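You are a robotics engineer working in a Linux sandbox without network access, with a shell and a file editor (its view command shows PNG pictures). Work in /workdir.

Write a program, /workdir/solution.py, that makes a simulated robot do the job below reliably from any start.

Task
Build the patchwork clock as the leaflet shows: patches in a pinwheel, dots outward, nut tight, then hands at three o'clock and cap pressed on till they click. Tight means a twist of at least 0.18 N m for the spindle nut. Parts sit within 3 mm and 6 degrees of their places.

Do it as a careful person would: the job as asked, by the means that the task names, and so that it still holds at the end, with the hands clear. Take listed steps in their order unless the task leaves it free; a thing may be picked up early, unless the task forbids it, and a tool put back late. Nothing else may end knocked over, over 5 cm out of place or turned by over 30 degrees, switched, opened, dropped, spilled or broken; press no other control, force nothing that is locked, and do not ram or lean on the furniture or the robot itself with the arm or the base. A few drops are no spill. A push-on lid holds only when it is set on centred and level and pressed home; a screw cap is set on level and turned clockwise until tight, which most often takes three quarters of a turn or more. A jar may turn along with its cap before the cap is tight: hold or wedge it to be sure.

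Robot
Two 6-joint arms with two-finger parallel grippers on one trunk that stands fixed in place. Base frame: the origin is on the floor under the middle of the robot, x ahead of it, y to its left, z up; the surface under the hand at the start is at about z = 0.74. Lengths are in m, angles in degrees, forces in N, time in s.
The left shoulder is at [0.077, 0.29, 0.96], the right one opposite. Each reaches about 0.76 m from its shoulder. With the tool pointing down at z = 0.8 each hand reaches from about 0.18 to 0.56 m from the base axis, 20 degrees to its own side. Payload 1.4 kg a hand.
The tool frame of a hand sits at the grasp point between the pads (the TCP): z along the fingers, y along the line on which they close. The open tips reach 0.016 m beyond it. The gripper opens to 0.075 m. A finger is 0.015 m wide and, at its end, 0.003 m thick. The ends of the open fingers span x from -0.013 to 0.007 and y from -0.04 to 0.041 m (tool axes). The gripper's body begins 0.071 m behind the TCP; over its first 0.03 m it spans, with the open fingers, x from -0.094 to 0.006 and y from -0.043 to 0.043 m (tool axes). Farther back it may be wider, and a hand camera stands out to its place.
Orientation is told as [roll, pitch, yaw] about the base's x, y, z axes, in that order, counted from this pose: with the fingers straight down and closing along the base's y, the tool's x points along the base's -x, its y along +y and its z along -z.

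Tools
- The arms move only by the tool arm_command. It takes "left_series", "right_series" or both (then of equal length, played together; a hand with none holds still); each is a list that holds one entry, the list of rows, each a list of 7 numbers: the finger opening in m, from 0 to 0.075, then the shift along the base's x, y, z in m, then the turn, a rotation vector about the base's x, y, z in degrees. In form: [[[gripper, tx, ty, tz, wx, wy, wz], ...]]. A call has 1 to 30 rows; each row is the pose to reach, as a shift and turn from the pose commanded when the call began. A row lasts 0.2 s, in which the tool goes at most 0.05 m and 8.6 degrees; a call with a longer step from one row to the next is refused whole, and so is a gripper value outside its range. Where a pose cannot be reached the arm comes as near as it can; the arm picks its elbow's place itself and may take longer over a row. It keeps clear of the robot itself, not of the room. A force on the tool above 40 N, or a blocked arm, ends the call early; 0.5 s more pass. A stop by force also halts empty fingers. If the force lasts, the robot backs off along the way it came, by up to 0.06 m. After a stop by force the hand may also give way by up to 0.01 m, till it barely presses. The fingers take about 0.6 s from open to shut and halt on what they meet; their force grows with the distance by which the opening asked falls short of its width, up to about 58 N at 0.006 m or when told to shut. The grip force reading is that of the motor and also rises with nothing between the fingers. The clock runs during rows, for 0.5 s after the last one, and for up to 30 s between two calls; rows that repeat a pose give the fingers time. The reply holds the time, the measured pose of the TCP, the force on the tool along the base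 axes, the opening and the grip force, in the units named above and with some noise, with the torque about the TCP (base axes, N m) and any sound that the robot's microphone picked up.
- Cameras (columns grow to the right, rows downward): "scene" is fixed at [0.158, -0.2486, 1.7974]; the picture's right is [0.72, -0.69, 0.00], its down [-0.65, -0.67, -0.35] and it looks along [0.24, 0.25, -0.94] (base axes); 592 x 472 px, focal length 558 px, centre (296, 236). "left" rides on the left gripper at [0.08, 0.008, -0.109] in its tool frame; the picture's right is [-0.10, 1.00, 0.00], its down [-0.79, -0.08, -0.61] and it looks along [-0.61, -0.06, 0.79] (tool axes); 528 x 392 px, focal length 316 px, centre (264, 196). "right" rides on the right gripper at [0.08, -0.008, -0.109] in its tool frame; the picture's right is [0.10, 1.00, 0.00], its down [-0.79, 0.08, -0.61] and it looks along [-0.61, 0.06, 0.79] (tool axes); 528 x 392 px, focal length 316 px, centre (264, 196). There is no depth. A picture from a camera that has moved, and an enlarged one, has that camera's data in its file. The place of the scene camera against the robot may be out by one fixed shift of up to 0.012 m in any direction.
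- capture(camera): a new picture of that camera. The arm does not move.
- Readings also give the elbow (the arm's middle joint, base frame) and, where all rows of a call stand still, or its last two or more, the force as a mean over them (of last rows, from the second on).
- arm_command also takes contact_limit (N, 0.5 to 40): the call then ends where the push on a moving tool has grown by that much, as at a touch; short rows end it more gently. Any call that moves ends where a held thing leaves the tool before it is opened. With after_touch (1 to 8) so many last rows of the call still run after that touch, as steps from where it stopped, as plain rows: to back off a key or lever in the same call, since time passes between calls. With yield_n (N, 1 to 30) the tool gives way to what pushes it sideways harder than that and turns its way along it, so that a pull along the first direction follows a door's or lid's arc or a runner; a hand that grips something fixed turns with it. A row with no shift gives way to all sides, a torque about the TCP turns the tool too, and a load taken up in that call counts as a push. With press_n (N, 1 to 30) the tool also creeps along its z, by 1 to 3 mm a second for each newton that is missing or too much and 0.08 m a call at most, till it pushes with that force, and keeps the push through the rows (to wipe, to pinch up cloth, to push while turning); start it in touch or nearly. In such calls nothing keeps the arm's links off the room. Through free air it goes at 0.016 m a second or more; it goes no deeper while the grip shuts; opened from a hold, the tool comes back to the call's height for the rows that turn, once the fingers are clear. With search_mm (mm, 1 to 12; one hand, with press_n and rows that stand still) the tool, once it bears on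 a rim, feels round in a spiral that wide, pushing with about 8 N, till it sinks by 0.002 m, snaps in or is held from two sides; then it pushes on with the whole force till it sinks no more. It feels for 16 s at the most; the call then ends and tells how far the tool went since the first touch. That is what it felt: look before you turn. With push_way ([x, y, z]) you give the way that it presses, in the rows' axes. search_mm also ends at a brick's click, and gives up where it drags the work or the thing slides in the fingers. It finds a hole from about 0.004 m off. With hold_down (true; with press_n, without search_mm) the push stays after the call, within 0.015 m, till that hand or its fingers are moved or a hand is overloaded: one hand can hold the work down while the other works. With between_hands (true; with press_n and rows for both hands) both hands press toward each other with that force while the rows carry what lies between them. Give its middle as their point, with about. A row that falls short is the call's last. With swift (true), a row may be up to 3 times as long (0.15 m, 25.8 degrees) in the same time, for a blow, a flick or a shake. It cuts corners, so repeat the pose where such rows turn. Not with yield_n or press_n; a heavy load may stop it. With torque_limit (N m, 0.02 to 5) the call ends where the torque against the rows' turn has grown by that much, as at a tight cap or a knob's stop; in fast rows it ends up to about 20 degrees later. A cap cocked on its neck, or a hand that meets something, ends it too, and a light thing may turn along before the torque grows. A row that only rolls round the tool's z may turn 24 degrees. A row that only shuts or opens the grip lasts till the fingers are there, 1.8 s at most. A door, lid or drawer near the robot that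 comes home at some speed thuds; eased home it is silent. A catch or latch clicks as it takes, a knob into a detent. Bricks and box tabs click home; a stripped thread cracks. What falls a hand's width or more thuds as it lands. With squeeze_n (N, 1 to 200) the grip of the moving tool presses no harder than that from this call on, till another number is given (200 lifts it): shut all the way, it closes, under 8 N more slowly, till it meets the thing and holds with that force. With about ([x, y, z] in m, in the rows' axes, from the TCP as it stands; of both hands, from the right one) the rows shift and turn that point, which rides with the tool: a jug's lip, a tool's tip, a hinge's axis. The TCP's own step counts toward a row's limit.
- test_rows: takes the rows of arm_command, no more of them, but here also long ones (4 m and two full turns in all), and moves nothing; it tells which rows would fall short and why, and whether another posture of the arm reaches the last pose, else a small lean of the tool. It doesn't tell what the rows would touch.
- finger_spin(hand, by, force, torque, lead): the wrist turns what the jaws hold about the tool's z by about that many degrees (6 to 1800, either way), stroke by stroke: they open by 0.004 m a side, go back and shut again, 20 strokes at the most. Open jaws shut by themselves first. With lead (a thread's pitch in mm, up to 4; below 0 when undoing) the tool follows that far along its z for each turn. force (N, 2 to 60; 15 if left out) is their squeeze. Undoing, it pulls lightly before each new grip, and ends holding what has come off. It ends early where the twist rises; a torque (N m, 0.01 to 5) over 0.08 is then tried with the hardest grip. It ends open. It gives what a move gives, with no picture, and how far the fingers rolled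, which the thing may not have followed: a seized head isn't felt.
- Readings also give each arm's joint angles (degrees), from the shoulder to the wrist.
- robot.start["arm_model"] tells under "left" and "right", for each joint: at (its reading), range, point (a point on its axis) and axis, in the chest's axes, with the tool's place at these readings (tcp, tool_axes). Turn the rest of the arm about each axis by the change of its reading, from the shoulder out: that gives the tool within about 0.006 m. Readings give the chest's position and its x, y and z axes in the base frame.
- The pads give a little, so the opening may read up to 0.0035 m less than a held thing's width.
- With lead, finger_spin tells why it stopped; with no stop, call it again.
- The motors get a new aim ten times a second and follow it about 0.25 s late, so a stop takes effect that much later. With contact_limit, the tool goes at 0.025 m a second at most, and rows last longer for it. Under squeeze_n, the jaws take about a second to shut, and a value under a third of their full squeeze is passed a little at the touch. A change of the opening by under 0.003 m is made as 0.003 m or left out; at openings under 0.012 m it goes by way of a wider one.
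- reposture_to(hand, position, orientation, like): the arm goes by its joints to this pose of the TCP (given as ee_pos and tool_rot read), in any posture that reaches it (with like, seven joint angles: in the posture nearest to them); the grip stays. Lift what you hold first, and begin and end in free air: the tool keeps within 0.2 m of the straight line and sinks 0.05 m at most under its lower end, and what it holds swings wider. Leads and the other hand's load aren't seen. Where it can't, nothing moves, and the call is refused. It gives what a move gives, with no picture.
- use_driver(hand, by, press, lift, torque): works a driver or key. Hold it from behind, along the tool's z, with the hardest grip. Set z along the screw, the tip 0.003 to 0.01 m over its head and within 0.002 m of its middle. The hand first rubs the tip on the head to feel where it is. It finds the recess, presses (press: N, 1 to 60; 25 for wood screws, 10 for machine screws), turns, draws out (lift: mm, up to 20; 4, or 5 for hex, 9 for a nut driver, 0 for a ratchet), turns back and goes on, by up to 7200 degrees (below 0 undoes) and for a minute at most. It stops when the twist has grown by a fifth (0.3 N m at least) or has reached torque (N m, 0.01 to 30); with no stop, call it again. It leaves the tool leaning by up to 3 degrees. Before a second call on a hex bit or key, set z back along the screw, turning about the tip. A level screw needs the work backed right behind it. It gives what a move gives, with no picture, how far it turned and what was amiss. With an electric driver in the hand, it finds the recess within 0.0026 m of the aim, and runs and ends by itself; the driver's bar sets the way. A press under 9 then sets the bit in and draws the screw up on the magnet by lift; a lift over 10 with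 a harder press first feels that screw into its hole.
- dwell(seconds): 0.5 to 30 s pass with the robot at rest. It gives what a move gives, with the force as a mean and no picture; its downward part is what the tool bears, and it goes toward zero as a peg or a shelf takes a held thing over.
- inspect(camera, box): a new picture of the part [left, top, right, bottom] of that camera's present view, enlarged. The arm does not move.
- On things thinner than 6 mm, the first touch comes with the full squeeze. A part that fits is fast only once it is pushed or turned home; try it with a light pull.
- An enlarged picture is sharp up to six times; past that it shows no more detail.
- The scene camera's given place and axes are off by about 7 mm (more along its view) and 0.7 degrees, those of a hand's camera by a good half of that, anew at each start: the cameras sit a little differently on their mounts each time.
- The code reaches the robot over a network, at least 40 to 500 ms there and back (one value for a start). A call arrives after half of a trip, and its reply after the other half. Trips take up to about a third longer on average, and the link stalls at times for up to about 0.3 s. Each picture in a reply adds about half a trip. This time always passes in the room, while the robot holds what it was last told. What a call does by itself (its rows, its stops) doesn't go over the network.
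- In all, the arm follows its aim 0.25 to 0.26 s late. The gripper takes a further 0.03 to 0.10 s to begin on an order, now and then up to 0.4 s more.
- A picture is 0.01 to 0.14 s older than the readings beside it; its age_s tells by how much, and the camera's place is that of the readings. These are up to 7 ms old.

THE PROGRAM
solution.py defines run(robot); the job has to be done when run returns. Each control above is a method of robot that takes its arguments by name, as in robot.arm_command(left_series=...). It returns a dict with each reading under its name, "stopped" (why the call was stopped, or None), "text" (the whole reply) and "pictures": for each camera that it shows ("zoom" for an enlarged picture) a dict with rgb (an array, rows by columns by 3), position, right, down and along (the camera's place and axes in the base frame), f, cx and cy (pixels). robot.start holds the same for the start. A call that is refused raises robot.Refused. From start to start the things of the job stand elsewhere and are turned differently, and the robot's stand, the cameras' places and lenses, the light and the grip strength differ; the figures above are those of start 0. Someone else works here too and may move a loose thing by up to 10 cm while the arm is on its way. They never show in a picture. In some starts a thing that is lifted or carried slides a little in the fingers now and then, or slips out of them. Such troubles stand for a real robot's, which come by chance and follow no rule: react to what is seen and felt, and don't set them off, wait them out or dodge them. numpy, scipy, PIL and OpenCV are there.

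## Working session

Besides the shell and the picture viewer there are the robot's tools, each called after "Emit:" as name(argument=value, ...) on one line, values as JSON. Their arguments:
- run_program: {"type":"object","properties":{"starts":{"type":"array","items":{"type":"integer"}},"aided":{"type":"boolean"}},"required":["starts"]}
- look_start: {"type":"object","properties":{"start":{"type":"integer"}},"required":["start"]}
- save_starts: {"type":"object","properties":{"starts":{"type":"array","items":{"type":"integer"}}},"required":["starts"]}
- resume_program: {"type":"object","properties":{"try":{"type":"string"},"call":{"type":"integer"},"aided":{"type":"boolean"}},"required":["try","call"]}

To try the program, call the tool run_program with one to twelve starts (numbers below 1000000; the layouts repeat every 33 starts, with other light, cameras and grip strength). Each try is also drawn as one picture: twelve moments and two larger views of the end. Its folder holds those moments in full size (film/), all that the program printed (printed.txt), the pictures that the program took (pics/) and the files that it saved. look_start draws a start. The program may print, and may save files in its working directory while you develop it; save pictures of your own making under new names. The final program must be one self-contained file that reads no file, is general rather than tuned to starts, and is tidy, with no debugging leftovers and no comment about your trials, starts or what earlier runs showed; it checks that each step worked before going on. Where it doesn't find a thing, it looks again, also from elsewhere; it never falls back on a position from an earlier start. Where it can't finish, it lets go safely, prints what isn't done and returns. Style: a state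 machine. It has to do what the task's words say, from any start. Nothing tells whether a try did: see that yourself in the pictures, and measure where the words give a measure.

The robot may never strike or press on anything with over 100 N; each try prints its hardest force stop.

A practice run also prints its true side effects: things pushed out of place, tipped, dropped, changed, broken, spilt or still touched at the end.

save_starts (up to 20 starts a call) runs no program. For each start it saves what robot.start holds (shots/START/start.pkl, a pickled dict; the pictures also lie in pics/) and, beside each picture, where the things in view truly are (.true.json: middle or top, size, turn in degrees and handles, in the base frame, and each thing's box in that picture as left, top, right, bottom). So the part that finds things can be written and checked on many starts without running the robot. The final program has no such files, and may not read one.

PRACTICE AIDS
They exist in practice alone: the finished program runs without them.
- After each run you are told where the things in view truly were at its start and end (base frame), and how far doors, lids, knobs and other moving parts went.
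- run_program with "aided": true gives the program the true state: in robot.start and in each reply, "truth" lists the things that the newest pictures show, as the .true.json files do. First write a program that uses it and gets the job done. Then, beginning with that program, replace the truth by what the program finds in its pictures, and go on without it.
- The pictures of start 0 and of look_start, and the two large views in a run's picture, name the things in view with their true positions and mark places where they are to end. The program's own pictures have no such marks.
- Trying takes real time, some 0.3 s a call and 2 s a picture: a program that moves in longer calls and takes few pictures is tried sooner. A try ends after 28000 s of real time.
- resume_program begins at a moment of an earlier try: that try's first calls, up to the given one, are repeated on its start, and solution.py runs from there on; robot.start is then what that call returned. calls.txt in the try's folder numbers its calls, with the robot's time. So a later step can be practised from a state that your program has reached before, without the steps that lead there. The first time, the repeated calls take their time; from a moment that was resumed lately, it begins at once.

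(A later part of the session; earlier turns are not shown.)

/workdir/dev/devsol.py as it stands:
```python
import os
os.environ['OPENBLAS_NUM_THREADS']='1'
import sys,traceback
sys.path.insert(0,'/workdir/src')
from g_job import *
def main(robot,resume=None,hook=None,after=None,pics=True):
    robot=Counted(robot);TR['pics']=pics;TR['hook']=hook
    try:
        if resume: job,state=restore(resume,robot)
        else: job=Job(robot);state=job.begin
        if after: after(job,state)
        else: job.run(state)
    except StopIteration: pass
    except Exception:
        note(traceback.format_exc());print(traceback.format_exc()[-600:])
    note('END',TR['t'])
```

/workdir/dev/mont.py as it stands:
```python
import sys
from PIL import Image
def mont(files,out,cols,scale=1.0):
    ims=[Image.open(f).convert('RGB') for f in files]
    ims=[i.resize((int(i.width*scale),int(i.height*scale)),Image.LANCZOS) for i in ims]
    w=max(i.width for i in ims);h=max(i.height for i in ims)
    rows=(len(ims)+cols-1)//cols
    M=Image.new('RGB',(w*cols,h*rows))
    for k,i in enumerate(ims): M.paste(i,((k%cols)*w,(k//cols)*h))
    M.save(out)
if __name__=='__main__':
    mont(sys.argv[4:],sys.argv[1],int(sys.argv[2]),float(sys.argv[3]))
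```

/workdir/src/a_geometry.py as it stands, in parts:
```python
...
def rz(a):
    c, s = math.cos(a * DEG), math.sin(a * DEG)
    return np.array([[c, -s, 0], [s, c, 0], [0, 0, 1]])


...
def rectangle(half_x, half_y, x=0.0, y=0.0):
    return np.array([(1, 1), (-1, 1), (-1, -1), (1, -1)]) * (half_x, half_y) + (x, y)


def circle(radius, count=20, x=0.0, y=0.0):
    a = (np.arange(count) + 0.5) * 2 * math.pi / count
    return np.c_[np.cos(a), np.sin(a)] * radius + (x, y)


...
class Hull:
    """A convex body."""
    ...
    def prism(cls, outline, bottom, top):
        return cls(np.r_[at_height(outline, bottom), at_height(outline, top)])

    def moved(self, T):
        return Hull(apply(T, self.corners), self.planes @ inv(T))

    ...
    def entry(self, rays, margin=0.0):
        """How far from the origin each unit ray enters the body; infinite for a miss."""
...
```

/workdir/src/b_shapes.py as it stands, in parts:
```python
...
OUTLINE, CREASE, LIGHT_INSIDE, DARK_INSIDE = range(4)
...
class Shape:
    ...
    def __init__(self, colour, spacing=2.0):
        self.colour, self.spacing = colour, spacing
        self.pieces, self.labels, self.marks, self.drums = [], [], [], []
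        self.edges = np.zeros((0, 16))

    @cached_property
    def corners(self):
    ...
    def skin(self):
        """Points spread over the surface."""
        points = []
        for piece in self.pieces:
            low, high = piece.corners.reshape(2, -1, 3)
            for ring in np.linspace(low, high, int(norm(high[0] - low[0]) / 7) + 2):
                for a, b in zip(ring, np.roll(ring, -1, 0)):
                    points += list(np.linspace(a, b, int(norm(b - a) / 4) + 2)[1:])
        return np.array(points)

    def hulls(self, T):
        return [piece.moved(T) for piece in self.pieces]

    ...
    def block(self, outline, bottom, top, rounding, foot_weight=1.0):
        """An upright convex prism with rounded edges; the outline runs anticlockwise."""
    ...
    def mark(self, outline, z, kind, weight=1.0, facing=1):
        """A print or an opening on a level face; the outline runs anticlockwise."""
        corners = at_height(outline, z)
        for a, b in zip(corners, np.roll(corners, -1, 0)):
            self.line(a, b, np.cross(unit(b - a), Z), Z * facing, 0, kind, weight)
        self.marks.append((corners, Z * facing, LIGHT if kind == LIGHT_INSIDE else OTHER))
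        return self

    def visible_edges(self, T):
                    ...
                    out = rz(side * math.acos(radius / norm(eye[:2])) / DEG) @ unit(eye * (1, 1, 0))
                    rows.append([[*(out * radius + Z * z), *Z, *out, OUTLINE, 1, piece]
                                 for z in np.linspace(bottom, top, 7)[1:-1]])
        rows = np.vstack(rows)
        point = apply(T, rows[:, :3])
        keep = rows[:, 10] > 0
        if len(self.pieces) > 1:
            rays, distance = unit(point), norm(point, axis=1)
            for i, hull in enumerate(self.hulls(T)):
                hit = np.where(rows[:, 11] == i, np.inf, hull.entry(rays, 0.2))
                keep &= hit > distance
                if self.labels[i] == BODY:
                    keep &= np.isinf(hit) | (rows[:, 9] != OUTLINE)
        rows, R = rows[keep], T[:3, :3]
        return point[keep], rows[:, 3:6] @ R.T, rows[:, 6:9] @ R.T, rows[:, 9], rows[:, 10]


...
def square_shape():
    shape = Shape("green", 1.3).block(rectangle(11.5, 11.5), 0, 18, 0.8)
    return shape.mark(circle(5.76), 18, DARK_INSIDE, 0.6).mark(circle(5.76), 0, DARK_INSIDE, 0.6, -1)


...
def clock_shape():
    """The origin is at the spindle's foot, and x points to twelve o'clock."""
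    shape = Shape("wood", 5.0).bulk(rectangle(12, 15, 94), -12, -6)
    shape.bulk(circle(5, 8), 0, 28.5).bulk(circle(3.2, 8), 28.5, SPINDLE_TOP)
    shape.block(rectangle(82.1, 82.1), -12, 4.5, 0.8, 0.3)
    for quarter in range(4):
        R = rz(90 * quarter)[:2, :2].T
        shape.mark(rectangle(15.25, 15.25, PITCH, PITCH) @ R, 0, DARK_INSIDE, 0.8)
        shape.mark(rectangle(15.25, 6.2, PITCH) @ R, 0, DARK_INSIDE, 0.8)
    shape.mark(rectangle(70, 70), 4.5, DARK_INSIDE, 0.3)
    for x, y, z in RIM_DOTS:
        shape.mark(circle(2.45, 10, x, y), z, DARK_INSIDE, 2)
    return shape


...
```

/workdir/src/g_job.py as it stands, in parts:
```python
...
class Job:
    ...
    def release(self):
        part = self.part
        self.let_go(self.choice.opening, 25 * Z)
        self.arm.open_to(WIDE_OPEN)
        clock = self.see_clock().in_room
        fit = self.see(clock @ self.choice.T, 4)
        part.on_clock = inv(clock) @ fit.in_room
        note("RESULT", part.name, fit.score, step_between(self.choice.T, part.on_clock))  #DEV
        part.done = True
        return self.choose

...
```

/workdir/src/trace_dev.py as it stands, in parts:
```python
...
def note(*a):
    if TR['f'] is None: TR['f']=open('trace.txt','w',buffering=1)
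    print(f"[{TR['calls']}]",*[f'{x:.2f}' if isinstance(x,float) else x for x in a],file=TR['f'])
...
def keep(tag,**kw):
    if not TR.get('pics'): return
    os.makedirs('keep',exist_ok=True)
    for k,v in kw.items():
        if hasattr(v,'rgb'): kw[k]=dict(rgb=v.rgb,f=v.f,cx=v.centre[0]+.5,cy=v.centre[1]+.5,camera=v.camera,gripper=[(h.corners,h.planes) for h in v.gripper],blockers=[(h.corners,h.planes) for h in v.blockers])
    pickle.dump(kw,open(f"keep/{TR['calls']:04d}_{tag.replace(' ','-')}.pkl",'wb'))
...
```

View /workdir/start0/pics/000_scene.png

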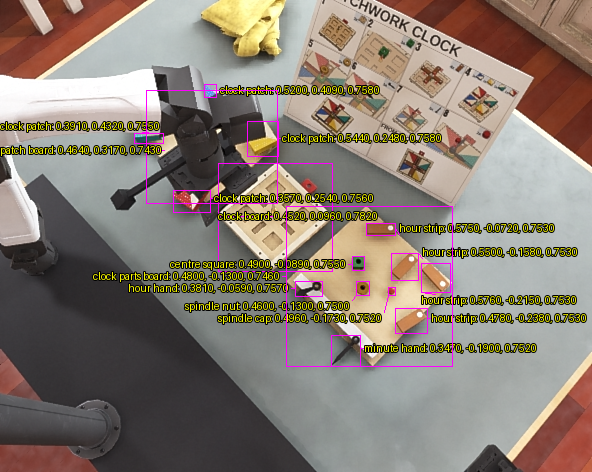

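```bash
cd /workdir; ls runs; ls dev; cat dev/dm.py; cat dev/cal.py; ls shots | tr '\n' ' '; cat runs/014_start1/trace.txt | cut -c1-200 | tail -70
```

```text
003_start1
004_start0
004_start3
004_start8
005_start0
006_start2
007_start2
008_start2
009_start2
010_start1
011_start2
011_start5
012_start0
012_start13
012_start23
012_start29
012_start3
012_start30
012_start5
012_start8
013_start1
013_start2
013_start4
013_start6
014_start1
014_start2
015_start1
015_start2
__pycache__
base.py
boardviews.pkl
cal.py
cal2.py
cal3.py
devsol.py
dm.py
dv.py
fits.pkl
m1.png
m2.png
m3.png
mont.py
plot.py
s1.py
show.py
show2.py
t1.py
t10.py
t11.py
t12.py
t13.py
t2.py
t3.py
t4.py
t5.py
t6.py
t7.py
t8.py
t9.py
vis.py
import sys,glob,os
from mont import mont
# dm.py rundir from to [pattern] [step]
d=glob.glob('/workdir/runs/'+sys.argv[1])[0];a,b=int(sys.argv[2]),int(sys.argv[3]);pat=sys.argv[4] if len(sys.argv)>4 else ''
F=[f for f in sorted(glob.glob(d+'/dbg/*.jpg')) if a<=int(os.path.basename(f).split('_')[0])<=b and pat in os.path.basename(f)]
n=int(sys.argv[5]) if len(sys.argv)>5 else 9
if len(F)>n: F=[F[round(i*(len(F)-1)/(n-1))] for i in range(n)]
mont(F,'/workdir/dev/m1.png',3 if n<=9 else 4,1.0 if n<=9 else .75)
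from dv import *
def calibrate(make,par,free,data,iters=5,slack=1.0,thr=0.45,verbose=True):
    par=dict(par);data=[list(d) for d in data]
    for it in range(iters):
        sh=make(**par);H=np.eye(len(free))*1.0;g=np.zeros(len(free));S=[];F=[]
        alt=[make(**{**par,k:par[k]+1e-4}) for k in free]
        for d in data:
            v,T=d;f=Fit(v,sh,T,slack);S.append(f.score);F.append(f)
            if f.score<thr: continue
            d[1]=T=f.T;sc=v.f/T[2,3];e=Edges(v,sh,T,max(3,int(sc*slack*(1 if it<iters-2 else .5))))
            P0=sh.visible_edges(T)[0];idx=[np.argmin(norm(P0-p,axis=1)) for p in e.points]
            try: D=np.array([((v.project(a.visible_edges(T)[0])-v.project(P0))[idx]*e.normal).sum(1)/1e-4 for a in alt]).T
            except ValueError: continue
            w=e.weight*e.quality/(1+(e.offset/(f.noise*(4 if it<iters-2 else 2)))**2)**2/f.noise**2/10
            J=e.jacobian(v,T[:3,3]);A=(J.T*w)@J+np.eye(6)*1e-4;B=(J.T*w)@D
            H+=(D.T*w)@D-B.T@np.linalg.solve(A,B);g+=(D.T*w)@e.offset-B.T@np.linalg.solve(A,(J.T*w)@e.offset)
        x=np.linalg.solve(H,g)
        for k,d in zip(free,x): par[k]+=d
    print(len(data),'score',np.round(np.percentile(S,[10,50,90]),2),{k:f'{par[k]:.2f}~{s:.2f}' for k,s in zip(free,np.sqrt(np.diag(np.linalg.inv(H))))})
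    return par,F
import inspect
def defaults(f): return {k:v.default for k,v in inspect.signature(f).parameters.items() if v.default is not inspect._empty}
if __name__=='__main__':
    D=pickle.load(open('fits.pkl','rb'));ims=[]
    def go(make,par,free,name,col=None,thr=.45):
        p,F=calibrate(make,par,free.split(),[(mkview(p),T) for n,c,p,T,s in D if n==name and s>thr and (col is None or c==col)],thr=thr)
        F.sort(key=lambda f:-f.score);ims.extend(overlay(f,300,gain=.6 if 'hand' in name else 1) for f in F[1:(2 if col else 4)])
    for c in('red','teal','yellow','blue'): go(patch_shape,{**defaults(patch_shape),'colour':c},'top rounding print_half print_top','clock patch',c)
    go(strip_shape,defaults(strip_shape),'half_y top rounding dot dot_x dot_z','hour strip')
    go(square_shape,defaults(square_shape),'top rounding hole','centre square')
    go(nut_shape,defaults(nut_shape),'top hole','spindle nut',thr=.3)
    go(cap_shape,defaults(cap_shape),'top rounding','spindle cap',thr=.3)
    go(hand_shape,defaults(hand_shape),'hole root widest width tip top rounding low high','hour hand')
    go(hand_shape,{**defaults(hand_shape),**dict(radius=8,hole=2.7,root=2.5,widest=50,width=4.2,tip=68)},'hole root widest width tip top rounding low high','minute hand')
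    V=pickle.load(open('boardviews.pkl','rb'));dat=[]
    for p in V[::2]:
        T=p['T'].copy();T[:3,3]*=1000;dat.append((mkview(p),T@pose(p=-4.2*Z)))
    p,F=calibrate(clock_shape,defaults(clock_shape),'half top bottom dot dot_z pitch wide narrow'.split(),dat,thr=.2,slack=2)
    ims+=[overlay(f,300) for f in F[:3]]
    grid(ims,5,'m1.png')
0 1 10 11 12 13 14 15 16 17 18 19 2 20 21 22 23 24 25 26 27 28 29 3 30 31 32 4 5 6 7 8 9 [134]   held 0.81 0.74 [ 0.03 -0.02 -0.06  0.   -0.04  0.06] w 21.80
[135]   seat [ -1.39  -0.96 -45.55   0.39   0.11   0.19] gap -9.45 F [2.4 3.2 1.6] clock [431.17  -2.04 769.75]
[137]   held 0.78 0.74 [-0.    0.01 -0.   -0.02 -0.01 -0.03] w 21.80
[138]   seat [ -0.78  -0.9  -41.81   0.4   -0.14   0.14] gap -13.19 F [-2.2 -1.   0.8] clock [430.66  -1.22 769.83]
[140]   held 0.85 0.71 [-0.2   0.02  0.27 -0.03 -0.13  0.01] w 22.20
[141]   seat [  0.32   0.67 -33.59   1.02  -0.64   0.16] gap -21.41 F [-5.9 -4.4 -1. ] clock [430.47  -0.37 770.19]
[143]   held 0.83 0.64 [ 0.08 -0.04 -0.23  0.08 -0.19  0.09] w 21.80
[144]   seat [  0.23   0.53 -27.89   1.2   -0.67   0.24] gap -27.11 F [ 0.6 -0.2  0.1] clock [430.71  -1.19 769.92]
[146]   held 0.82 0.65 [-0.   -0.01 -0.01  0.03 -0.04 -0.04] w 21.80
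[147]   seat [ -1.18  -0.68 -25.06   1.06  -0.46   0.2 ] gap -29.94 F [0.1 1.5 0.7] clock [430.54  -1.3  769.93]
[149]   held 0.79 0.64 [-0.02  0.    0.05 -0.03  0.01  0.04] w 21.80
[150]   seat [ -1.42  -0.7  -23.08   0.73  -0.73   0.11] gap -31.92 F [1.  0.9 0.3] clock [429.95  -0.53 769.8 ]
[152]   held 0.78 0.64 [ 0.01 -0.01 -0.03  0.02  0.02  0.01] w 21.80
[153]   seat [ -0.86  -0.55 -19.67   0.77  -0.95   0.1 ] gap -35.33 F [0.7 0.6 0. ] clock [430.05  -0.71 769.94]
[155]   held 0.84 0.59 [ 0.01  0.05  0.09 -0.14  0.79 -0.08] w 21.80
[156]   seat [-1.42 -0.4  -7.36  0.24 -1.27 -0.42] gap -47.64 F [ 0.8  1.3 -1. ] clock [429.09  -0.52 770.51]
[158]   held 0.77 0.32 [-0.17  0.27  0.21 -0.7   0.54 -0.41] w 21.80
[159]   seat [-2.    0.11  1.37 -0.49 -0.7  -0.09] gap -56.37 F [2.8 2.7 0.2] clock [428.41  -0.39 770.17]
[159] STATE release t 185.70 cpu 15.97
[164] RESULT centre square 0.87 [ 1.46 -0.43 -2.36 -0.1  -0.26 -0.41]
[164] STATE choose t 191.60 cpu 16.09
[164] PART strip 1 1
[164] STATE plan t 191.60 cpu 16.10
[164] plan right 0.33 open 38.60 [-1.03  0.   18.31] q [10.86 61.55 58.42 48.97 -1.94 -7.98] pitch 12.00
[164] STATE approach t 191.60 cpu 16.15
[167] approach 0.93 [ 0.24  3.08  0.    0.   -0.    0.08] [ 1.12  0.13 -1.44  0.01 -0.7   0.  ]
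[167] STATE pick t 196.80 cpu 16.32
[169]   steer [-6.52  1.28 -5.93  0.1   1.24 -0.25]
[171]   steer [-1.7  -0.77 -4.64 -0.63  0.04 -0.4 ]
[173]   steer [-0.04  0.29 -3.2  -0.29 -0.21 -0.27]
[175]   steer [-1.61  0.01 -1.82 -0.46  0.21 -0.18]
[177]   steer [-0.54 -0.04 -1.85 -0.42  0.   -0.19]
[179]   steer [ 4.47  2.96  5.54  0.46 -0.89  0.43]
[181]   steer [ 3.56  0.96  4.4  -0.2  -0.65  0.25]
[183]   steer [ 0.92  0.4   3.24 -0.34 -0.08  0.22]
[185]   steer [ 2.13  0.3   1.9  -0.41 -0.24  0.3 ]
[187]   steer [-0.33 -0.27 -2.19 -0.47  0.49  0.19]
[189]   steer [ 0.83  0.4   3.4  -0.27  0.07  0.33]
[191]   steer [ 0.3   0.28  2.61 -0.36  0.1   0.34]
[193]   steer [ 1.03  0.42  1.38 -0.37  0.05  0.31]
[195]   steer [ 0.64  0.01  0.08 -0.49  0.18  0.19]
[198]   held 0.91 0.72 [ 0.2  -0.17 -0.43  0.74  0.31 -0.12] w 21.50
[198] STATE carry t 228.50 cpu 17.21
[198] seating right 0.25 open 38.90 [ 0.  40.5  0. ]
[198] STATE seat t 228.50 cpu 17.26
[200]   held 0.84 0.65 [-0.23  0.05  0.42 -0.28 -0.04  0.22] w 21.50
[201]   held 0.84 0.65 [-0.01 -0.   -0.    0.03  0.03 -0.  ] w 21.50
[202]   seat [  4.59   2.74 -17.67   0.73  -0.71   0.84] gap 11.67 F [-1.  -1.9  0.4] clock [429.37  -0.82 770.2 ]
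[204]   held 0.83 0.66 [-0.01  0.01  0.03 -0.11  0.02  0.06] w 21.50
[205]   seat [  2.52   1.36 -17.66   0.43  -0.37   0.28] gap 11.66 F [-0.3  1.   0.4] clock [428.75  -0.36 770.42]
[207]   held 0.84 0.65 [ 0.02  0.   -0.04 -0.01  0.07 -0.01] w 21.50
[208]   seat [  2.46   1.45 -17.7    0.51  -0.35   0.28] gap 11.70 F [-4.7 -2.6 -0.1] clock [428.91  -0.55 770.34]
[210]   held 0.81 0.66 [ 0.01  0.01  0.02 -0.11 -0.07  0.02] w 21.50
[211]   seat [  1.42   1.41 -17.99   0.49  -0.21   0.3 ] gap 11.99 F [-1.9 -2.9 -0.6] clock [428.99  -0.68 770.24]
[213]   held 0.88 0.65 [-0.05 -0.01 -0.02  0.1   0.19 -0.04] w 21.50
[214]   seat [ -0.43  -0.32 -18.08   0.32   0.25   0.25] gap 12.08 F [ 1.8  2.  -0.4] clock [429.01  -0.87 770.23]
[216]   held 0.84 0.60 [-0.06  0.04  0.15 -0.28 -0.18  0.05] w 21.50
[217]   seat [ -1.23  -2.05 -11.41  -0.05  -0.07   0.25] gap 5.41 F [3.  3.2 1. ] clock [428.93  -0.98 770.25]
[219]   held 0.88 0.60 [-0.02 -0.01  0.    0.11 -0.08  0.01] w 21.50
[220]   seat [  0.03  -0.5  -11.38   0.24  -0.24   0.27] gap 5.38 F [1.6 1.  0.8] clock [428.65  -0.84 770.05]
[222]   held 0.81 0.60 [-0.02 -0.02 -0.22 -0.08  0.5  -0.09] w 21.50
[223]   seat [ 0.16 -0.13 -8.07  0.91 -0.4   0.18] gap 2.07 F [5.1 3.8 0.2] clock [428.19   0.07 770.19]
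[225]   held 0.87 0.54 [-0.43  0.02  0.45  0.2   0.42 -0.05] w 21.50
[226]   seat [ 0.51  0.14 -4.46  1.38 -0.12  0.2 ] gap -1.54 F [3.4 3.9 1.1] clock [428.16  -0.19 770.21]
[228]   held 0.89 0.41 [ 0.04 -0.03 -0.03  0.1  -0.22 -0.04] w 21.50
[229]   seat [-0.06 -0.38 -0.2   0.28 -0.77 -0.06] gap -5.80 F [-1.3 -1.  -0.3] clock [428.04   0.19 770.31]
[229] STATE release t 256.50 cpu 18.66
[234] RESULT strip 1 0.93 [ 0.13 -0.07  0.14  0.62  0.31 -0.11]
[234] STATE choose t 262.40 cpu 18.80
[234] END 262.40
```

```bash
cd /workdir; python3 - <<'E'
import re
def sub(path,a,b,n=1):
    s=open(path).read(); assert s.count(a)>=1,(path,a); open(path,'w').write(s.replace(a,b) if n==0 else s.replace(a,b,n))
sub('src/b_shapes.py','''block(rectangle(11.5, 11.5), 0, 18, 0.8)
    return shape.mark(circle(5.76), 18, DARK_INSIDE, 0.6).mark(circle(5.76), 0, DARK_INSIDE, 0.6, -1)''','''block(rectangle(11.3, 11.3), 0, 18, 0.8)
    return shape.mark(circle(5.65), 18, DARK_INSIDE, 0.6).mark(circle(5.65), 0, DARK_INSIDE, 0.6, -1)''')
sub('src/b_shapes.py','''        self.edges = np.zeros((0, 16))
''','''        self.edges = np.zeros((0, 16))
        self.solids = self.pieces
''')
sub('src/b_shapes.py','''        for piece in self.pieces:
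            low, high''','''        for piece in self.solids:
            low, high''')
sub('src/b_shapes.py','''        return [piece.moved(T) for piece in self.pieces]''','''        return [piece.moved(T) for piece in self.solids]''')
sub('src/b_shapes.py','''            for i, hull in enumerate(self.hulls(T)):
                hit = np.where(rows[:, 11] == i, np.inf, hull.entry(rays, 0.2))''','''            for i, piece in enumerate(self.pieces):
                hit = np.where(rows[:, 11] == i, np.inf, piece.moved(T).entry(rays, 0.2))''')
sub('src/b_shapes.py','''    shape.block(rectangle(82.1, 82.1), -12, 4.5, 0.8, 0.3)
    for quarter in range(4):
        R = rz(90 * quarter)[:2, :2].T
''','''    shape.solids = shape.pieces + [Hull.prism(rectangle(82, 82), -12, -0.6)]
    shape.block(rectangle(82.1, 82.1), -12, 4.5, 0.8, 0.3)
    for quarter in range(4):
        R = rz(90 * quarter)[:2, :2].T
        shape.solids.append(Hull.prism(rectangle(6, 82, 76) @ R, 0, 4.5))
''')
sub('src/g_job.py','''        note("RESULT", part.name''','''        keep("seated " + part.name, view=fit.view, T=fit.T, clock=clock, seat=self.choice.T)  #DEV
        note("RESULT", part.name''')
E
cat > dev/ed.py <<'E'
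def sub(path,a,b,n=1):
    path='/workdir/src/'+path if not path.startswith('/') else path
    s=open(path).read(); assert s.count(a)>=1,(path,a); assert n==0 or s.count(a)==1,('many',path,a)
    open(path,'w').write(s.replace(a,b))
def between(path,a,b,new):
    path='/workdir/src/'+path if not path.startswith('/') else path
    s=open(path).read(); i=s.index(a); j=s.index(b,i+1) if b else len(s)
    open(path,'w').write(s[:i]+new+s[j:])
E
cat > solution.py <<'E'
import sys; sys.path.insert(0,'/workdir/dev')
from devsol import *
def hook(job,state):
    if job.part is not None and job.part.name=='nut' and state.__name__=='release': raise StopIteration
def run(robot): main(robot,hook=hook)
E
```

```text
(no output)
```

Emit:
run_program(starts=[0,1,2,6,7,24])

```text
start 0: the program ran to its end; ended at 534 s after 337 calls; force stops 0; side effects: none; picture: runs/016_start0/film.png
truly, at the start (base frame, m): clock board middle [0.452, 0.096, 0.782], turned -92.0 degrees; clock patch middle [0.357, 0.254, 0.756], turned 99.0 degrees; clock patch middle [0.391, 0.432, 0.755], turned 138.0 degrees; clock patch middle [0.544, 0.248, 0.758], turned 166.0 degrees; clock patch middle [0.52, 0.409, 0.758], turned -87.0 degrees; hour strip middle [0.575, -0.072, 0.753], turned -134.0 degrees; hour strip middle [0.478, -0.238, 0.753], turned -103.0 degrees; hour strip middle [0.55, -0.158, 0.753], turned -90.0 degrees; hour strip middle [0.576, -0.215, 0.753], turned 174.0 degrees; centre square middle [0.49, -0.089, 0.755], turned -135.0 degrees; spindle nut middle [0.46, -0.13, 0.75], turned 180.0 degrees; hour hand middle [0.381, -0.059, 0.757], turned 158.0 degrees; minute hand middle [0.347, -0.19, 0.752], turned 90.0 degrees; spindle cap middle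 [0.496, -0.173, 0.752], turned 54.0 degrees; patch board middle [0.464, 0.317, 0.743], turned -90.0 degrees; clock parts board middle [0.48, -0.13, 0.746], turned -90.0 degrees
truly, at the end (base frame, m): clock board middle [0.451, 0.096, 0.782], turned -92.0 degrees; clock patch middle [0.357, 0.254, 0.756], turned 99.0 degrees; clock patch middle [0.391, 0.432, 0.755], turned 138.0 degrees; clock patch middle [0.544, 0.248, 0.758], turned 166.0 degrees; clock patch middle [0.52, 0.409, 0.758], turned -87.0 degrees; hour strip middle [0.575, -0.072, 0.753], turned -134.0 degrees; hour strip middle [0.229, -0.087, 0.747], turned -93.0 degrees; hour strip middle [0.55, -0.158, 0.753], turned -90.0 degrees; hour strip middle [0.576, -0.215, 0.753], turned 174.0 degrees; centre square middle [0.439, 0.097, 0.779], turned -180.0 degrees; spindle nut middle [0.46, -0.13, 0.75], turned 180.0 degrees; hour hand middle [0.381, -0.059, 0.757], turned 158.0 degrees; minute hand middle [0.347, -0.19, 0.752], turned 90.0 degrees; spindle cap middle [0.496, -0.173, 0.752], turned 54.0 degrees; patch board middle [0.464, 0.317, 0.743], turned -90.0 degrees; clock parts board middle [0.48, -0.13, 0.746], turned -90.0 degrees

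start 1: the program ran to its end; ended at 446 s after 410 calls; force stops 0; side effects: none; picture: runs/016_start1/film.png
truly, at the start (base frame, m): clock board middle [0.443, -0.009, 0.782], turned -89.0 degrees; clock patch middle [0.357, 0.148, 0.756], turned 98.0 degrees; clock patch middle [0.36, 0.234, 0.757], turned -36.0 degrees; clock patch middle [0.574, 0.178, 0.756], turned -179.0 degrees; clock patch middle [0.576, 0.283, 0.756], turned 41.0 degrees; hour strip middle [0.562, -0.136, 0.753], turned -87.0 degrees; hour strip middle [0.55, -0.202, 0.753], turned -90.0 degrees; hour strip middle [0.558, -0.284, 0.753], turned 58.0 degrees; hour strip middle [0.476, -0.258, 0.753], turned -86.0 degrees; centre square middle [0.423, -0.128, 0.755], turned 49.0 degrees; spindle nut middle [0.458, -0.204, 0.75], turned 125.0 degrees; hour hand middle [0.381, -0.182, 0.757], turned 166.0 degrees; minute hand middle [0.28, -0.267, 0.744], turned -141.0 degrees; clock parts board middle [0.48, -0.23, 0.746], turned -90.0 degrees; patch board middle [0.465, 0.215, 0.743], turned -90.0 degrees
truly, at the end (base frame, m): clock board middle [0.443, -0.009, 0.782], turned -89.0 degrees; clock patch middle [0.357, 0.148, 0.756], turned 98.0 degrees; clock patch middle [0.36, 0.234, 0.757], turned -36.0 degrees; clock patch middle [0.574, 0.178, 0.756], turned -179.0 degrees; clock patch middle [0.576, 0.283, 0.756], turned 41.0 degrees; hour strip middle [0.244, -0.085, 0.747], turned -31.0 degrees; hour strip middle [0.431, 0.031, 0.771], turned 1.0 degrees; hour strip middle [0.558, -0.284, 0.753], turned 58.0 degrees; hour strip middle [0.471, -0.009, 0.771], turned -89.0 degrees; centre square middle [0.431, -0.01, 0.779], turned 91.0 degrees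; spindle nut middle [0.458, -0.204, 0.75], turned 125.0 degrees; hour hand middle [0.381, -0.182, 0.757], turned 166.0 degrees; minute hand middle [0.28, -0.267, 0.744], turned -141.0 degrees; patch board middle [0.465, 0.215, 0.743], turned -90.0 degrees; clock parts board middle [0.48, -0.23, 0.746], turned -90.0 degrees

start 2: the program ran to its end; ended at 312 s after 281 calls; force stops 0; side effects: clock board is still touched; picture: runs/016_start2/film.png
truly, at the start (base frame, m): clock board middle [0.457, 0.05, 0.782], turned -90.0 degrees; clock patch middle [0.378, 0.178, 0.758], turned 12.0 degrees; clock patch middle [0.386, 0.313, 0.758], turned -45.0 degrees; clock patch middle [0.556, 0.25, 0.758], turned -147.0 degrees; clock patch middle [0.496, 0.343, 0.758], turned -60.0 degrees; hour strip middle [0.534, -0.095, 0.753], turned 0.0 degrees; hour strip middle [0.55, -0.152, 0.753], turned -90.0 degrees; hour strip middle [0.55, -0.208, 0.753], turned -90.0 degrees; hour strip middle [0.584, -0.28, 0.753], turned 19.0 degrees; centre square middle [0.478, -0.106, 0.755], turned 73.0 degrees; spindle nut middle [0.46, -0.18, 0.75], turned 180.0 degrees; hour hand middle [0.419, -0.124, 0.75], turned -87.0 degrees; minute hand middle [0.231, -0.169, 0.744], turned -3.0 degrees; spindle cap middle [0.435, -0.266, 0.752], turned -72.0 degrees; patch board middle [0.465, 0.265, 0.743], turned -90.0 degrees; clock parts board middle [0.48, -0.18, 0.746], turned -90.0 degrees
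truly, at the end (base frame, m): clock board middle [0.456, 0.049, 0.782], turned -90.0 degrees; clock patch middle [0.378, 0.178, 0.758], turned 12.0 degrees; clock patch middle [0.386, 0.313, 0.758], turned -45.0 degrees; clock patch middle [0.556, 0.25, 0.758], turned -147.0 degrees; clock patch middle [0.496, 0.343, 0.758], turned -60.0 degrees; hour strip middle [0.404, 0.049, 0.771], turned 89.0 degrees; hour strip middle [0.55, -0.152, 0.753], turned -90.0 degrees; hour strip middle [0.55, -0.208, 0.753], turned -90.0 degrees; hour strip middle [0.584, -0.28, 0.753], turned 19.0 degrees; centre square middle [0.444, 0.048, 0.779], turned 89.0 degrees; spindle nut middle [0.46, -0.18, 0.75], turned 180.0 degrees; minute hand middle [0.231, -0.169, 0.744], turned -3.0 degrees; spindle cap middle [0.435, -0.266, 0.752], turned -72.0 degrees; patch board middle [0.465, 0.265, 0.743], turned -90.0 degrees; clock parts board middle [0.48, -0.18, 0.746], turned -90.0 degrees; clock leaflet middle [0.766, 0.096, 0.873], turned -88.0 degrees

start 6: the program ran to its end; ended at 642 s after 781 calls; force stops 0; side effects: clock strip2 is still touched; picture: runs/016_start6/film.png
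truly, at the start (base frame, m): clock board middle [0.51, 0.055, 0.782], turned -93.0 degrees; clock patch middle [0.425, 0.229, 0.758], turned 139.0 degrees; clock patch middle [0.411, 0.336, 0.756], turned -81.0 degrees; clock patch middle [0.601, 0.195, 0.758], turned 152.0 degrees; clock patch middle [0.558, 0.279, 0.758], turned -13.0 degrees; hour strip middle [0.624, -0.098, 0.753], turned -105.0 degrees; hour strip middle [0.568, -0.099, 0.753], turned 177.0 degrees; hour strip middle [0.618, -0.171, 0.753], turned 18.0 degrees; hour strip middle [0.546, -0.268, 0.753], turned 134.0 degrees; centre square middle [0.562, -0.205, 0.755], turned -78.0 degrees; spindle nut middle [0.498, -0.155, 0.75], turned 82.0 degrees; hour hand middle [0.435, -0.114, 0.757], turned -90.0 degrees; minute hand middle [0.364, -0.244, 0.744], turned -168.0 degrees; spindle cap middle [0.491, -0.282, 0.752], turned -78.0 degrees; patch board middle [0.519, 0.268, 0.743], turned -89.0 degrees
truly, at the end (base frame, m): clock board middle [0.463, 0.074, 0.782], turned -92.0 degrees; clock patch middle [0.425, 0.229, 0.758], turned 139.0 degrees; clock patch middle [0.411, 0.336, 0.756], turned -81.0 degrees; clock patch middle [0.601, 0.195, 0.758], turned 152.0 degrees; clock patch middle [0.558, 0.279, 0.758], turned -13.0 degrees; hour strip middle [0.453, 0.115, 0.771], turned -2.0 degrees; hour strip middle [0.411, 0.076, 0.771], turned 88.0 degrees; hour strip middle [0.458, 0.101, 0.802], turned -91.0 degrees; hour strip middle [0.45, 0.034, 0.771], turned 178.0 degrees; centre square middle [0.451, 0.075, 0.779], turned -91.0 degrees; spindle nut middle [0.498, -0.155, 0.75], turned 82.0 degrees; hour hand middle [0.435, -0.114, 0.757], turned -90.0 degrees; minute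 hand middle [0.364, -0.244, 0.744], turned -168.0 degrees; spindle cap middle [0.491, -0.282, 0.752], turned -78.0 degrees; patch board middle [0.519, 0.268, 0.743], turned -89.0 degrees; clock parts board middle [0.53, -0.18, 0.746], turned -90.0 degrees

start 7: the program ran to its end; ended at 895 s after 771 calls; force stops 0; side effects: clock yellow is still touched; picture: runs/016_start7/film.png
truly, at the start (base frame, m): clock board middle [0.49, 0.052, 0.782], turned -82.0 degrees; clock patch middle [0.456, 0.204, 0.758], turned -132.0 degrees; clock patch middle [0.43, 0.304, 0.758], turned -27.0 degrees; clock patch middle [0.645, 0.223, 0.752], turned -48.0 degrees; clock patch middle [0.633, 0.309, 0.752], turned 86.0 degrees; hour strip middle [0.629, -0.086, 0.753], turned -59.0 degrees; hour strip middle [0.6, -0.152, 0.753], turned -90.0 degrees; hour strip middle [0.6, -0.208, 0.753], turned -90.0 degrees; hour strip middle [0.584, -0.29, 0.753], turned 20.0 degrees; centre square middle [0.49, -0.283, 0.755], turned -165.0 degrees; spindle nut middle [0.49, -0.199, 0.75], turned -17.0 degrees; hour hand middle [0.449, -0.158, 0.757], turned -176.0 degrees; minute hand middle [0.44, -0.207, 0.759], turned 68.0 degrees; spindle cap middle [0.53, -0.244, 0.752], turned 18.0 degrees; patch board middle [0.515, 0.265, 0.743], turned -90.0 degrees; clock parts board middle [0.53, -0.18, 0.746], turned -90.0 degrees
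truly, at the end (base frame, m): clock board middle [0.49, 0.053, 0.782], turned -82.0 degrees; clock patch middle [0.513, 0.096, 0.776], turned -82.0 degrees; clock patch middle [0.524, 0.016, 0.776], turned -172.0 degrees; clock patch middle [0.227, -0.057, 0.765], turned -147.0 degrees; clock patch middle [0.633, 0.309, 0.752], turned 86.0 degrees; hour strip middle [0.438, 0.045, 0.771], turned 98.0 degrees; hour strip middle [0.518, 0.056, 0.771], turned -82.0 degrees; hour strip middle [0.473, 0.091, 0.771], turned 8.0 degrees; hour strip middle [0.483, 0.011, 0.771], turned -172.0 degrees; centre square middle [0.478, 0.051, 0.779], turned -172.0 degrees; spindle nut middle [0.49, -0.199, 0.75], turned -17.0 degrees; hour hand middle [0.449, -0.158, 0.757], turned -176.0 degrees; minute hand middle [0.44, -0.207, 0.759], turned 68.0 degrees; spindle cap middle [0.53, -0.244, 0.752], turned 18.0 degrees; clock parts board middle [0.53, -0.18, 0.746], turned -90.0 degrees; patch board middle [0.513, 0.265, 0.743], turned -90.0 degrees

start 24: the program ran to its end; ended at 600 s after 555 calls; force stops 0; side effects: none; picture: runs/016_start24/film.png
truly, at the start (base frame, m): clock board middle [0.544, 0.046, 0.782], turned -89.0 degrees; clock patch middle [0.452, 0.197, 0.758], turned -128.0 degrees; clock patch middle [0.478, 0.439, 0.752], turned 162.0 degrees; clock patch middle [0.625, 0.311, 0.756], turned 164.0 degrees; clock patch middle [0.536, 0.337, 0.758], turned -16.0 degrees; hour strip middle [0.593, -0.086, 0.753], turned 157.0 degrees; hour strip middle [0.6, -0.152, 0.753], turned -90.0 degrees; hour strip middle [0.6, -0.208, 0.753], turned -90.0 degrees; hour strip middle [0.559, -0.283, 0.753], turned 167.0 degrees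; centre square middle [0.481, -0.09, 0.755], turned 73.0 degrees; spindle nut middle [0.518, -0.144, 0.75], turned 174.0 degrees; hour hand middle [0.435, -0.114, 0.757], turned -90.0 degrees; minute hand middle [0.467, -0.21, 0.75], turned 2.0 degrees; spindle cap middle [0.51, -0.25, 0.752], turned 180.0 degrees; patch board middle [0.515, 0.265, 0.743], turned -90.0 degrees; clock parts board middle [0.53, -0.18, 0.746], turned -90.0 degrees
truly, at the end (base frame, m): clock board middle [0.544, 0.046, 0.782], turned -89.0 degrees; clock patch middle [0.452, 0.197, 0.758], turned -128.0 degrees; clock patch middle [0.478, 0.439, 0.752], turned 162.0 degrees; clock patch middle [0.625, 0.311, 0.756], turned 164.0 degrees; clock patch middle [0.536, 0.337, 0.758], turned -16.0 degrees; hour strip middle [0.531, 0.086, 0.771], turned 0.0 degrees; hour strip middle [0.6, -0.152, 0.753], turned -90.0 degrees; hour strip middle [0.491, 0.046, 0.771], turned 91.0 degrees; hour strip middle [0.559, -0.283, 0.753], turned 167.0 degrees; centre square middle [0.531, 0.045, 0.779], turned 92.0 degrees; spindle nut middle [0.518, -0.144, 0.75], turned 174.0 degrees; hour hand middle [0.435, -0.114, 0.757], turned -90.0 degrees; minute hand middle [0.467, -0.21, 0.75], turned 2.0 degrees; spindle cap middle [0.51, -0.25, 0.752], turned 180.0 degrees; patch board middle [0.515, 0.265, 0.743], turned -90.0 degrees; clock parts board middle [0.53, -0.18, 0.746], turned -90.0 degrees
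```

```bash
cd /workdir; for s in 0 1 2 6 7 24; do echo == $s; grep -E "TROUBLE|RESULT|stalled|Error|staging|set down|lost|calibrated|TEXT" runs/016_start$s/trace.txt | cut -c1-150; done
```

```text
== 0
[33] calibrated 12 7.22 [ 5.05 -4.   -3.65 -4.15] [443.54 109.38 768.27] 0.39
[63] calibrated 12 4.07 [10.75 -8.   -6.55 -8.45] [439.58 108.97 772.12] 0.17
[93] calibrated 12 4.07 [ 16.95 -12.    -9.5  -12.65] [438.91 107.74 772.4 ] -0.22
[130] lost strip 3 0.29
[226] RESULT centre square 0.88 [-0.14 -0.3  -0.19 -0.85  0.16  2.1 ]
[229] lost cap 0.15
[244] staging right 0.04 open 72.19 [240. -80. 746.]
[251] set down [-1.5  -1.48 -2.9   1.77 -0.01 -0.46]
[256] lost strip 1 0.00
[259] lost nut 0.34
[264] lost strip 1 0.00
[272] lost strip 1 0.00
[280] lost strip 1 0.00
[288] lost strip 1 0.00
[296] lost strip 1 0.00
[304] lost strip 1 0.00
[312] lost strip 1 0.25
[320] lost strip 1 0.00
[328] lost strip 1 0.00
[336] lost strip 1 0.00
== 1
[33] calibrated 12 2.27 [ 5.55 -4.2  -3.25 -4.05] [431.05  -1.43 769.4 ] 1.41
[139] RESULT centre square 0.90 [ 0.19 -0.2  -0.23 -1.46  0.06  0.19]
[270] RESULT strip 1 0.94 [-0.09 -0.22  0.21  0.51 -0.19  0.05]
[333] RESULT strip 2 0.93 [0.22 0.11 0.11 0.32 0.94 0.22]
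[345] staging right 0.11 open 38.66 [240. -80. 746.]
[349] set down [ 2.76  0.49  0.14  0.37 -0.09 -0.5 ]
[353]    TEXT left hand out of reach, approached as far as the arm can: row 25 (row 25: the arm would meet the robot's body; short by 0.014 m and 2.0 
[356]    TEXT left hand out of reach, approached as far as the arm can: row 3 (row 3: the arm would meet the robot's body; short by 0.006 m and 0.0 de
[368]    TEXT left hand out of reach, approached as far as the arm can: row 6 (row 6: the arm would meet the robot's body; short by 0.004 m and 0.0 de
[370]    TEXT left hand out of reach, approached as far as the arm can: row 3 (row 3: the arm would meet the robot's body; short by 0.006 m and 1.0 de
[372]    TEXT left hand out of reach, approached as far as the arm can: row 3 (row 3: the arm would meet the robot's body; short by 0.007 m and 1.0 de
[374]    TEXT left hand out of reach, approached as far as the arm can: row 2 (row 2: the arm would meet the robot's body; short by 0.025 m and 5.0 de
[376]    TEXT left hand out of reach, approached as far as the arm can: row 1 (row 1: the arm would meet the robot's body; short by 0.027 m and 6.0 de
[378]    TEXT left hand out of reach, approached as far as the arm can: row 1 (row 1: the arm would meet the robot's body; short by 0.03 m and 7.0 deg
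[380]    TEXT left hand out of reach, approached as far as the arm can: row 1 (row 1: the arm would meet the robot's body; short by 0.03 m and 7.0 deg
[382]    TEXT left hand out of reach, approached as far as the arm can: row 1 (row 1: the arm would meet the robot's body; short by 0.032 m and 7.0 de
[384]    TEXT left hand out of reach, approached as far as the arm can: row 3 (row 3: the arm would meet the robot's body; short by 0.01 m and 1.0 deg
[386]    TEXT left hand out of reach, approached as far as the arm can: row 1 (row 1: the arm would meet the robot's body; short by 0.029 m and 6.0 de
[388]    TEXT left hand out of reach, approached as far as the arm can: row 1 (row 1: the arm would meet the robot's body; short by 0.033 m and 7.0 de
[390]    TEXT left hand out of reach, approached as far as the arm can: row 1 (row 1: the arm would meet the robot's body; short by 0.031 m and 7.0 de
[392]    TEXT left hand out of reach, approached as far as the arm can: row 1 (row 1: the arm would meet the robot's body; short by 0.032 m and 8.0 de
[394]    TEXT left hand out of reach, approached as far as the arm can: row 1 (row 1: the arm would meet the robot's body; short by 0.032 m and 8.0 de
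[396]    TEXT left hand out of reach, approached as far as the arm can: row 1 (row 1: the arm would meet the robot's body; short by 0.033 m and 8.0 de
[398]    TEXT left hand out of reach, approached as far as the arm can: row 1 (row 1: the arm would meet the robot's body; short by 0.033 m and 8.0 de
[400]    TEXT left hand out of reach, approached as far as the arm can: row 1 (row 1: the arm would meet the robot's body; short by 0.033 m and 8.0 de
[402]    TEXT left hand out of reach, approached as far as the arm can: row 1 (row 1: the arm would meet the robot's body; short by 0.032 m and 8.0 de
[404]    TEXT left hand out of reach, approached as far as the arm can: row 1 (row 1: the arm would meet the robot's body; short by 0.032 m and 8.0 de
[406]    TEXT left hand out of reach, approached as far as the arm can: row 1 (row 1: the arm would meet the robot's body; short by 0.033 m and 8.0 de
[408]    TEXT left hand out of reach, approached as far as the arm can: row 1 (row 1: the arm would meet the robot's body; short by 0.027 m and 6.0 de
[410] TROUBLE the strip 3 is not in the fingers
== 2
[33] calibrated 12 4.06 [ 5.62 -4.1  -3.7  -4.2 ] [444.25  65.06 768.6 ] 2.42
[63] calibrated 12 2.22 [11.25 -8.1  -6.95 -8.1 ] [443.05  63.63 769.16] 2.43
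[191] stalled
[196] RESULT centre square 0.88 [ 0.05  0.61 -0.42  0.13 -1.22 -2.43]
[280] stalled
[281] TROUBLE a straight move is out of reach
== 6
[33] calibrated 12 1.72 [ 5.6  -4.05 -3.35 -4.1 ] [490.53  52.39 770.06] -3.09
[92] staging right 0.43 open 39.44 [240. -80. 740.]
[249] RESULT centre square 0.64 [  1.23  -0.15  -0.43   0.51  -1.47 -21.38]
[251] lost strip 1 0.00
[398] stalled
[403] RESULT strip 1 0.94 [ 0.2  -0.13  0.03  0.48 -0.23 -0.21]
[405] lost strip 4 0.10
[569] RESULT strip 2 0.90 [-0.27  0.79 -0.27  0.27  1.64  0.1 ]
[572] lost strip 4 0.05
[607] staging right 0.07 open 38.97 [320.   0. 746.]
[611] set down [-1.25  0.84 -0.2   0.3   0.41 -0.56]
[703] RESULT strip 3 0.92 [ 0.17 -0.22 -0.06 -0.38  0.24  0.06]
[728] staging right 1.01 open 72.26 [240.   0. 746.]
[732]    TEXT right hand out of reach, approached as far as the arm can: row 4 (row 4: the arm would meet the robot's body; short by 0.01 m and 0.0 de
[745]    TEXT right hand out of reach, approached as far as the arm can: row 2 (row 2: the arm would meet the robot's body; short by 0.005 m and 0.0 d
[745] set down [ 0.49 -0.39  0.85  0.52  1.84 -0.54]
[753]    TEXT left hand out of reach, approached as far as the arm can: row 3 (row 3: the arm would meet the robot's body; short by 0.008 m and 1.0 de
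[781] TROUBLE the clock is not where it was
== 7
[33] calibrated 12 2.15 [ 4.47 -3.95 -3.5  -4.  ] [479.41  51.72 769.48] 8.35
[142] RESULT centre square 0.92 [ 0.07 -0.11 -0.21 -0.22 -1.07 -0.12]
[193] RESULT strip 1 0.93 [ 0.34 -0.2   0.06 -0.36  0.43  0.02]
[223] staging right 0.05 open 38.68 [320.   0. 746.]
[228] set down [ 1.57 -0.71 -0.22 -0.01  0.51 -0.52]
[322] stalled
[327] RESULT strip 2 0.87 [ 0.08  0.12  0.1  -0.48 -0.43 -0.12]
[350] staging right 0.05 open 38.75 [320.   0. 746.]
[354] set down [ 3.44  0.95  0.    0.13 -0.42 -0.36]
[420] stalled
[425] RESULT strip 3 0.89 [ 0.26 -0.29  0.51 -0.19  0.42  0.01]
[498] stalled
[503] RESULT strip 4 0.85 [-0.41  0.63  0.14  0.27  1.46  0.04]
[576] stalled
[581] RESULT red patch 0.94 [-0.19 -0.09  0.51 -0.13 -0.02  0.1 ]
[671] RESULT teal patch 0.95 [ 0.31 -0.09  0.37 -0.25  0.12  0.25]
[705] staging left 0.20 open 72.34 [240. -80. 746.]
[708]    TEXT left hand out of reach, approached as far as the arm can: row 5 (row 5: the arm would meet the robot's body; short by 0.003 m and 0.0 de
[709]    TEXT left hand out of reach, approached as far as the arm can: row 2 (row 2: the arm would meet the robot's body; short by 0.013 m and 2.0 de
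[710] set down [ 3.38  0.21  3.07  0.88 -0.42  1.36]
[717]    TEXT left hand out of reach, approached as far as the arm can: row 1 (row 1: the arm would meet the robot's body; short by 0.006 m and 0.0 de
[719]    TEXT left hand out of reach, approached as far as the arm can: row 1 (row 1: the arm would meet the robot's body; short by 0.021 m and 2.0 de
[721]    TEXT left hand out of reach, approached as far as the arm can: row 1 (row 1: the arm would meet the robot's body; short by 0.02 m and 1.0 deg
[723]    TEXT left hand out of reach, approached as far as the arm can: row 1 (row 1: the arm would meet the robot's body; short by 0.02 m and 1.0 deg
[725]    TEXT left hand out of reach, approached as far as the arm can: row 1 (row 1: the arm would meet the robot's body; short by 0.02 m and 1.0 deg
[727]    TEXT left hand out of reach, approached as far as the arm can: row 1 (row 1: the arm would meet the robot's body; short by 0.02 m and 1.0 deg
[729]    TEXT left hand out of reach, approached as far as the arm can: row 1 (row 1: the arm would meet the robot's body; short by 0.02 m and 1.0 deg
[731]    TEXT left hand out of reach, approached as far as the arm can: row 1 (row 1: the arm would meet the robot's body; short by 0.02 m and 1.0 deg
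[733]    TEXT left hand out of reach, approached as far as the arm can: row 1 (row 1: the arm would meet the robot's body; short by 0.02 m and 1.0 deg
[735]    TEXT left hand out of reach, approached as far as the arm can: row 1 (row 1: the arm would meet the robot's body; short by 0.02 m and 1.0 deg
[737]    TEXT left hand out of reach, approached as far as the arm can: row 1 (row 1: the arm would meet the robot's body; short by 0.02 m and 1.0 deg
[739]    TEXT left hand out of reach, approached as far as the arm can: row 1 (row 1: the arm would meet the robot's body; short by 0.021 m and 1.0 de
[741]    TEXT left hand out of reach, approached as far as the arm can: row 1 (row 1: the arm would meet the robot's body; short by 0.02 m and 1.0 deg
[743]    TEXT left hand out of reach, approached as far as the arm can: row 1 (row 1: the arm would meet the robot's body; short by 0.02 m and 1.0 deg
[745]    TEXT left hand out of reach, approached as far as the arm can: row 1 (row 1: the arm would meet the robot's body; short by 0.009 m and 2.0 de
[747]    TEXT left hand out of reach, approached as far as the arm can: row 1 (row 1: the arm would meet the robot's body; short by 0.009 m and 1.0 de
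[749]    TEXT left hand out of reach, approached as far as the arm can: row 1 (row 1: the arm would meet the robot's body; short by 0.01 m and 1.0 deg
[751]    TEXT left hand out of reach, approached as far as the arm can: row 1 (row 1: the arm would meet the robot's body; short by 0.01 m and 1.0 deg
[753]    TEXT left hand out of reach, approached as far as the arm can: row 1 (row 1: the arm would meet the robot's body; short by 0.011 m and 1.0 de
[755]    TEXT left hand out of reach, approached as far as the arm can: row 1 (row 1: the arm would meet the robot's body; short by 0.012 m and 1.0 de
[757]    TEXT left hand out of reach, approached as far as the arm can: row 1 (row 1: the arm would meet the robot's body; short by 0.013 m and 1.0 de
[759]    TEXT left hand out of reach, approached as far as the arm can: row 1 (row 1: the arm would meet the robot's body; short by 0.013 m and 1.0 de
[761]    TEXT left hand out of reach, approached as far as the arm can: row 1 (row 1: the arm would meet the robot's body; short by 0.013 m and 1.0 de
[763]    TEXT left hand out of reach, approached as far as the arm can: row 1 (row 1: the arm would meet the robot's body; short by 0.012 m and 1.0 de
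[765]    TEXT left hand out of reach, approached as far as the arm can: row 1 (row 1: the arm would meet the robot's body; short by 0.013 m and 1.0 de
[767]    TEXT left hand out of reach, approached as far as the arm can: row 1 (row 1: the arm would meet the robot's body; short by 0.013 m and 1.0 de
[771] TROUBLE the yellow patch does not sit in the fingers as it should
== 24
[33] calibrated 12 10.81 [ 5.07 -4.   -3.5  -4.  ] [525.02  37.09 770.37] -0.76
[63] calibrated 12 9.77 [ 9.92 -7.95 -7.4  -8.25] [528.33  41.95 770.46] -0.13
[93] calibrated 12 9.33 [ 14.35 -11.8  -11.1  -12.55] [529.05  41.82 770.65] -0.19
[108] lost minute hand 0.14
[126] lost strip 3 0.19
[126] lost hour hand 0.08
[126] lost minute hand 0.04
[212] stalled
[217] RESULT centre square 0.81 [ 0.77 -0.59 -0.95  0.06 -1.35  2.7 ]
[220] lost strip 1 0.11
[254] staging right 0.34 open 39.24 [320.   0. 746.]
[260] set down [ 1.55  0.48 -0.54 -1.44  0.68 -0.77]
[265] lost strip 1 0.03
[372] RESULT strip 1 0.95 [-0.18  0.05  0.09  0.24 -0.12 -0.03]
[389] staging right 0.30 open 39.34 [320.   0. 746.]
[394] set down [ 2.    1.24 -0.28  0.28 -0.05  0.08]
[399] lost strip 2 0.01
[488] RESULT strip 2 0.85 [ 0.67  0.13 -0.15 -0.89 -0.68  0.13]
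[491] lost strip 3 0.05
[497] lost strip 3 0.05
[503] lost strip 3 0.04
[507] lost strip 3 0.27
[513] lost strip 3 0.18
[519] lost strip 3 0.10
[525] lost strip 3 0.11
[529] lost strip 3 0.32
[535] lost strip 3 0.17
[541] lost strip 3 0.11
[547] lost strip 3 0.04
[553] lost strip 3 0.11
```

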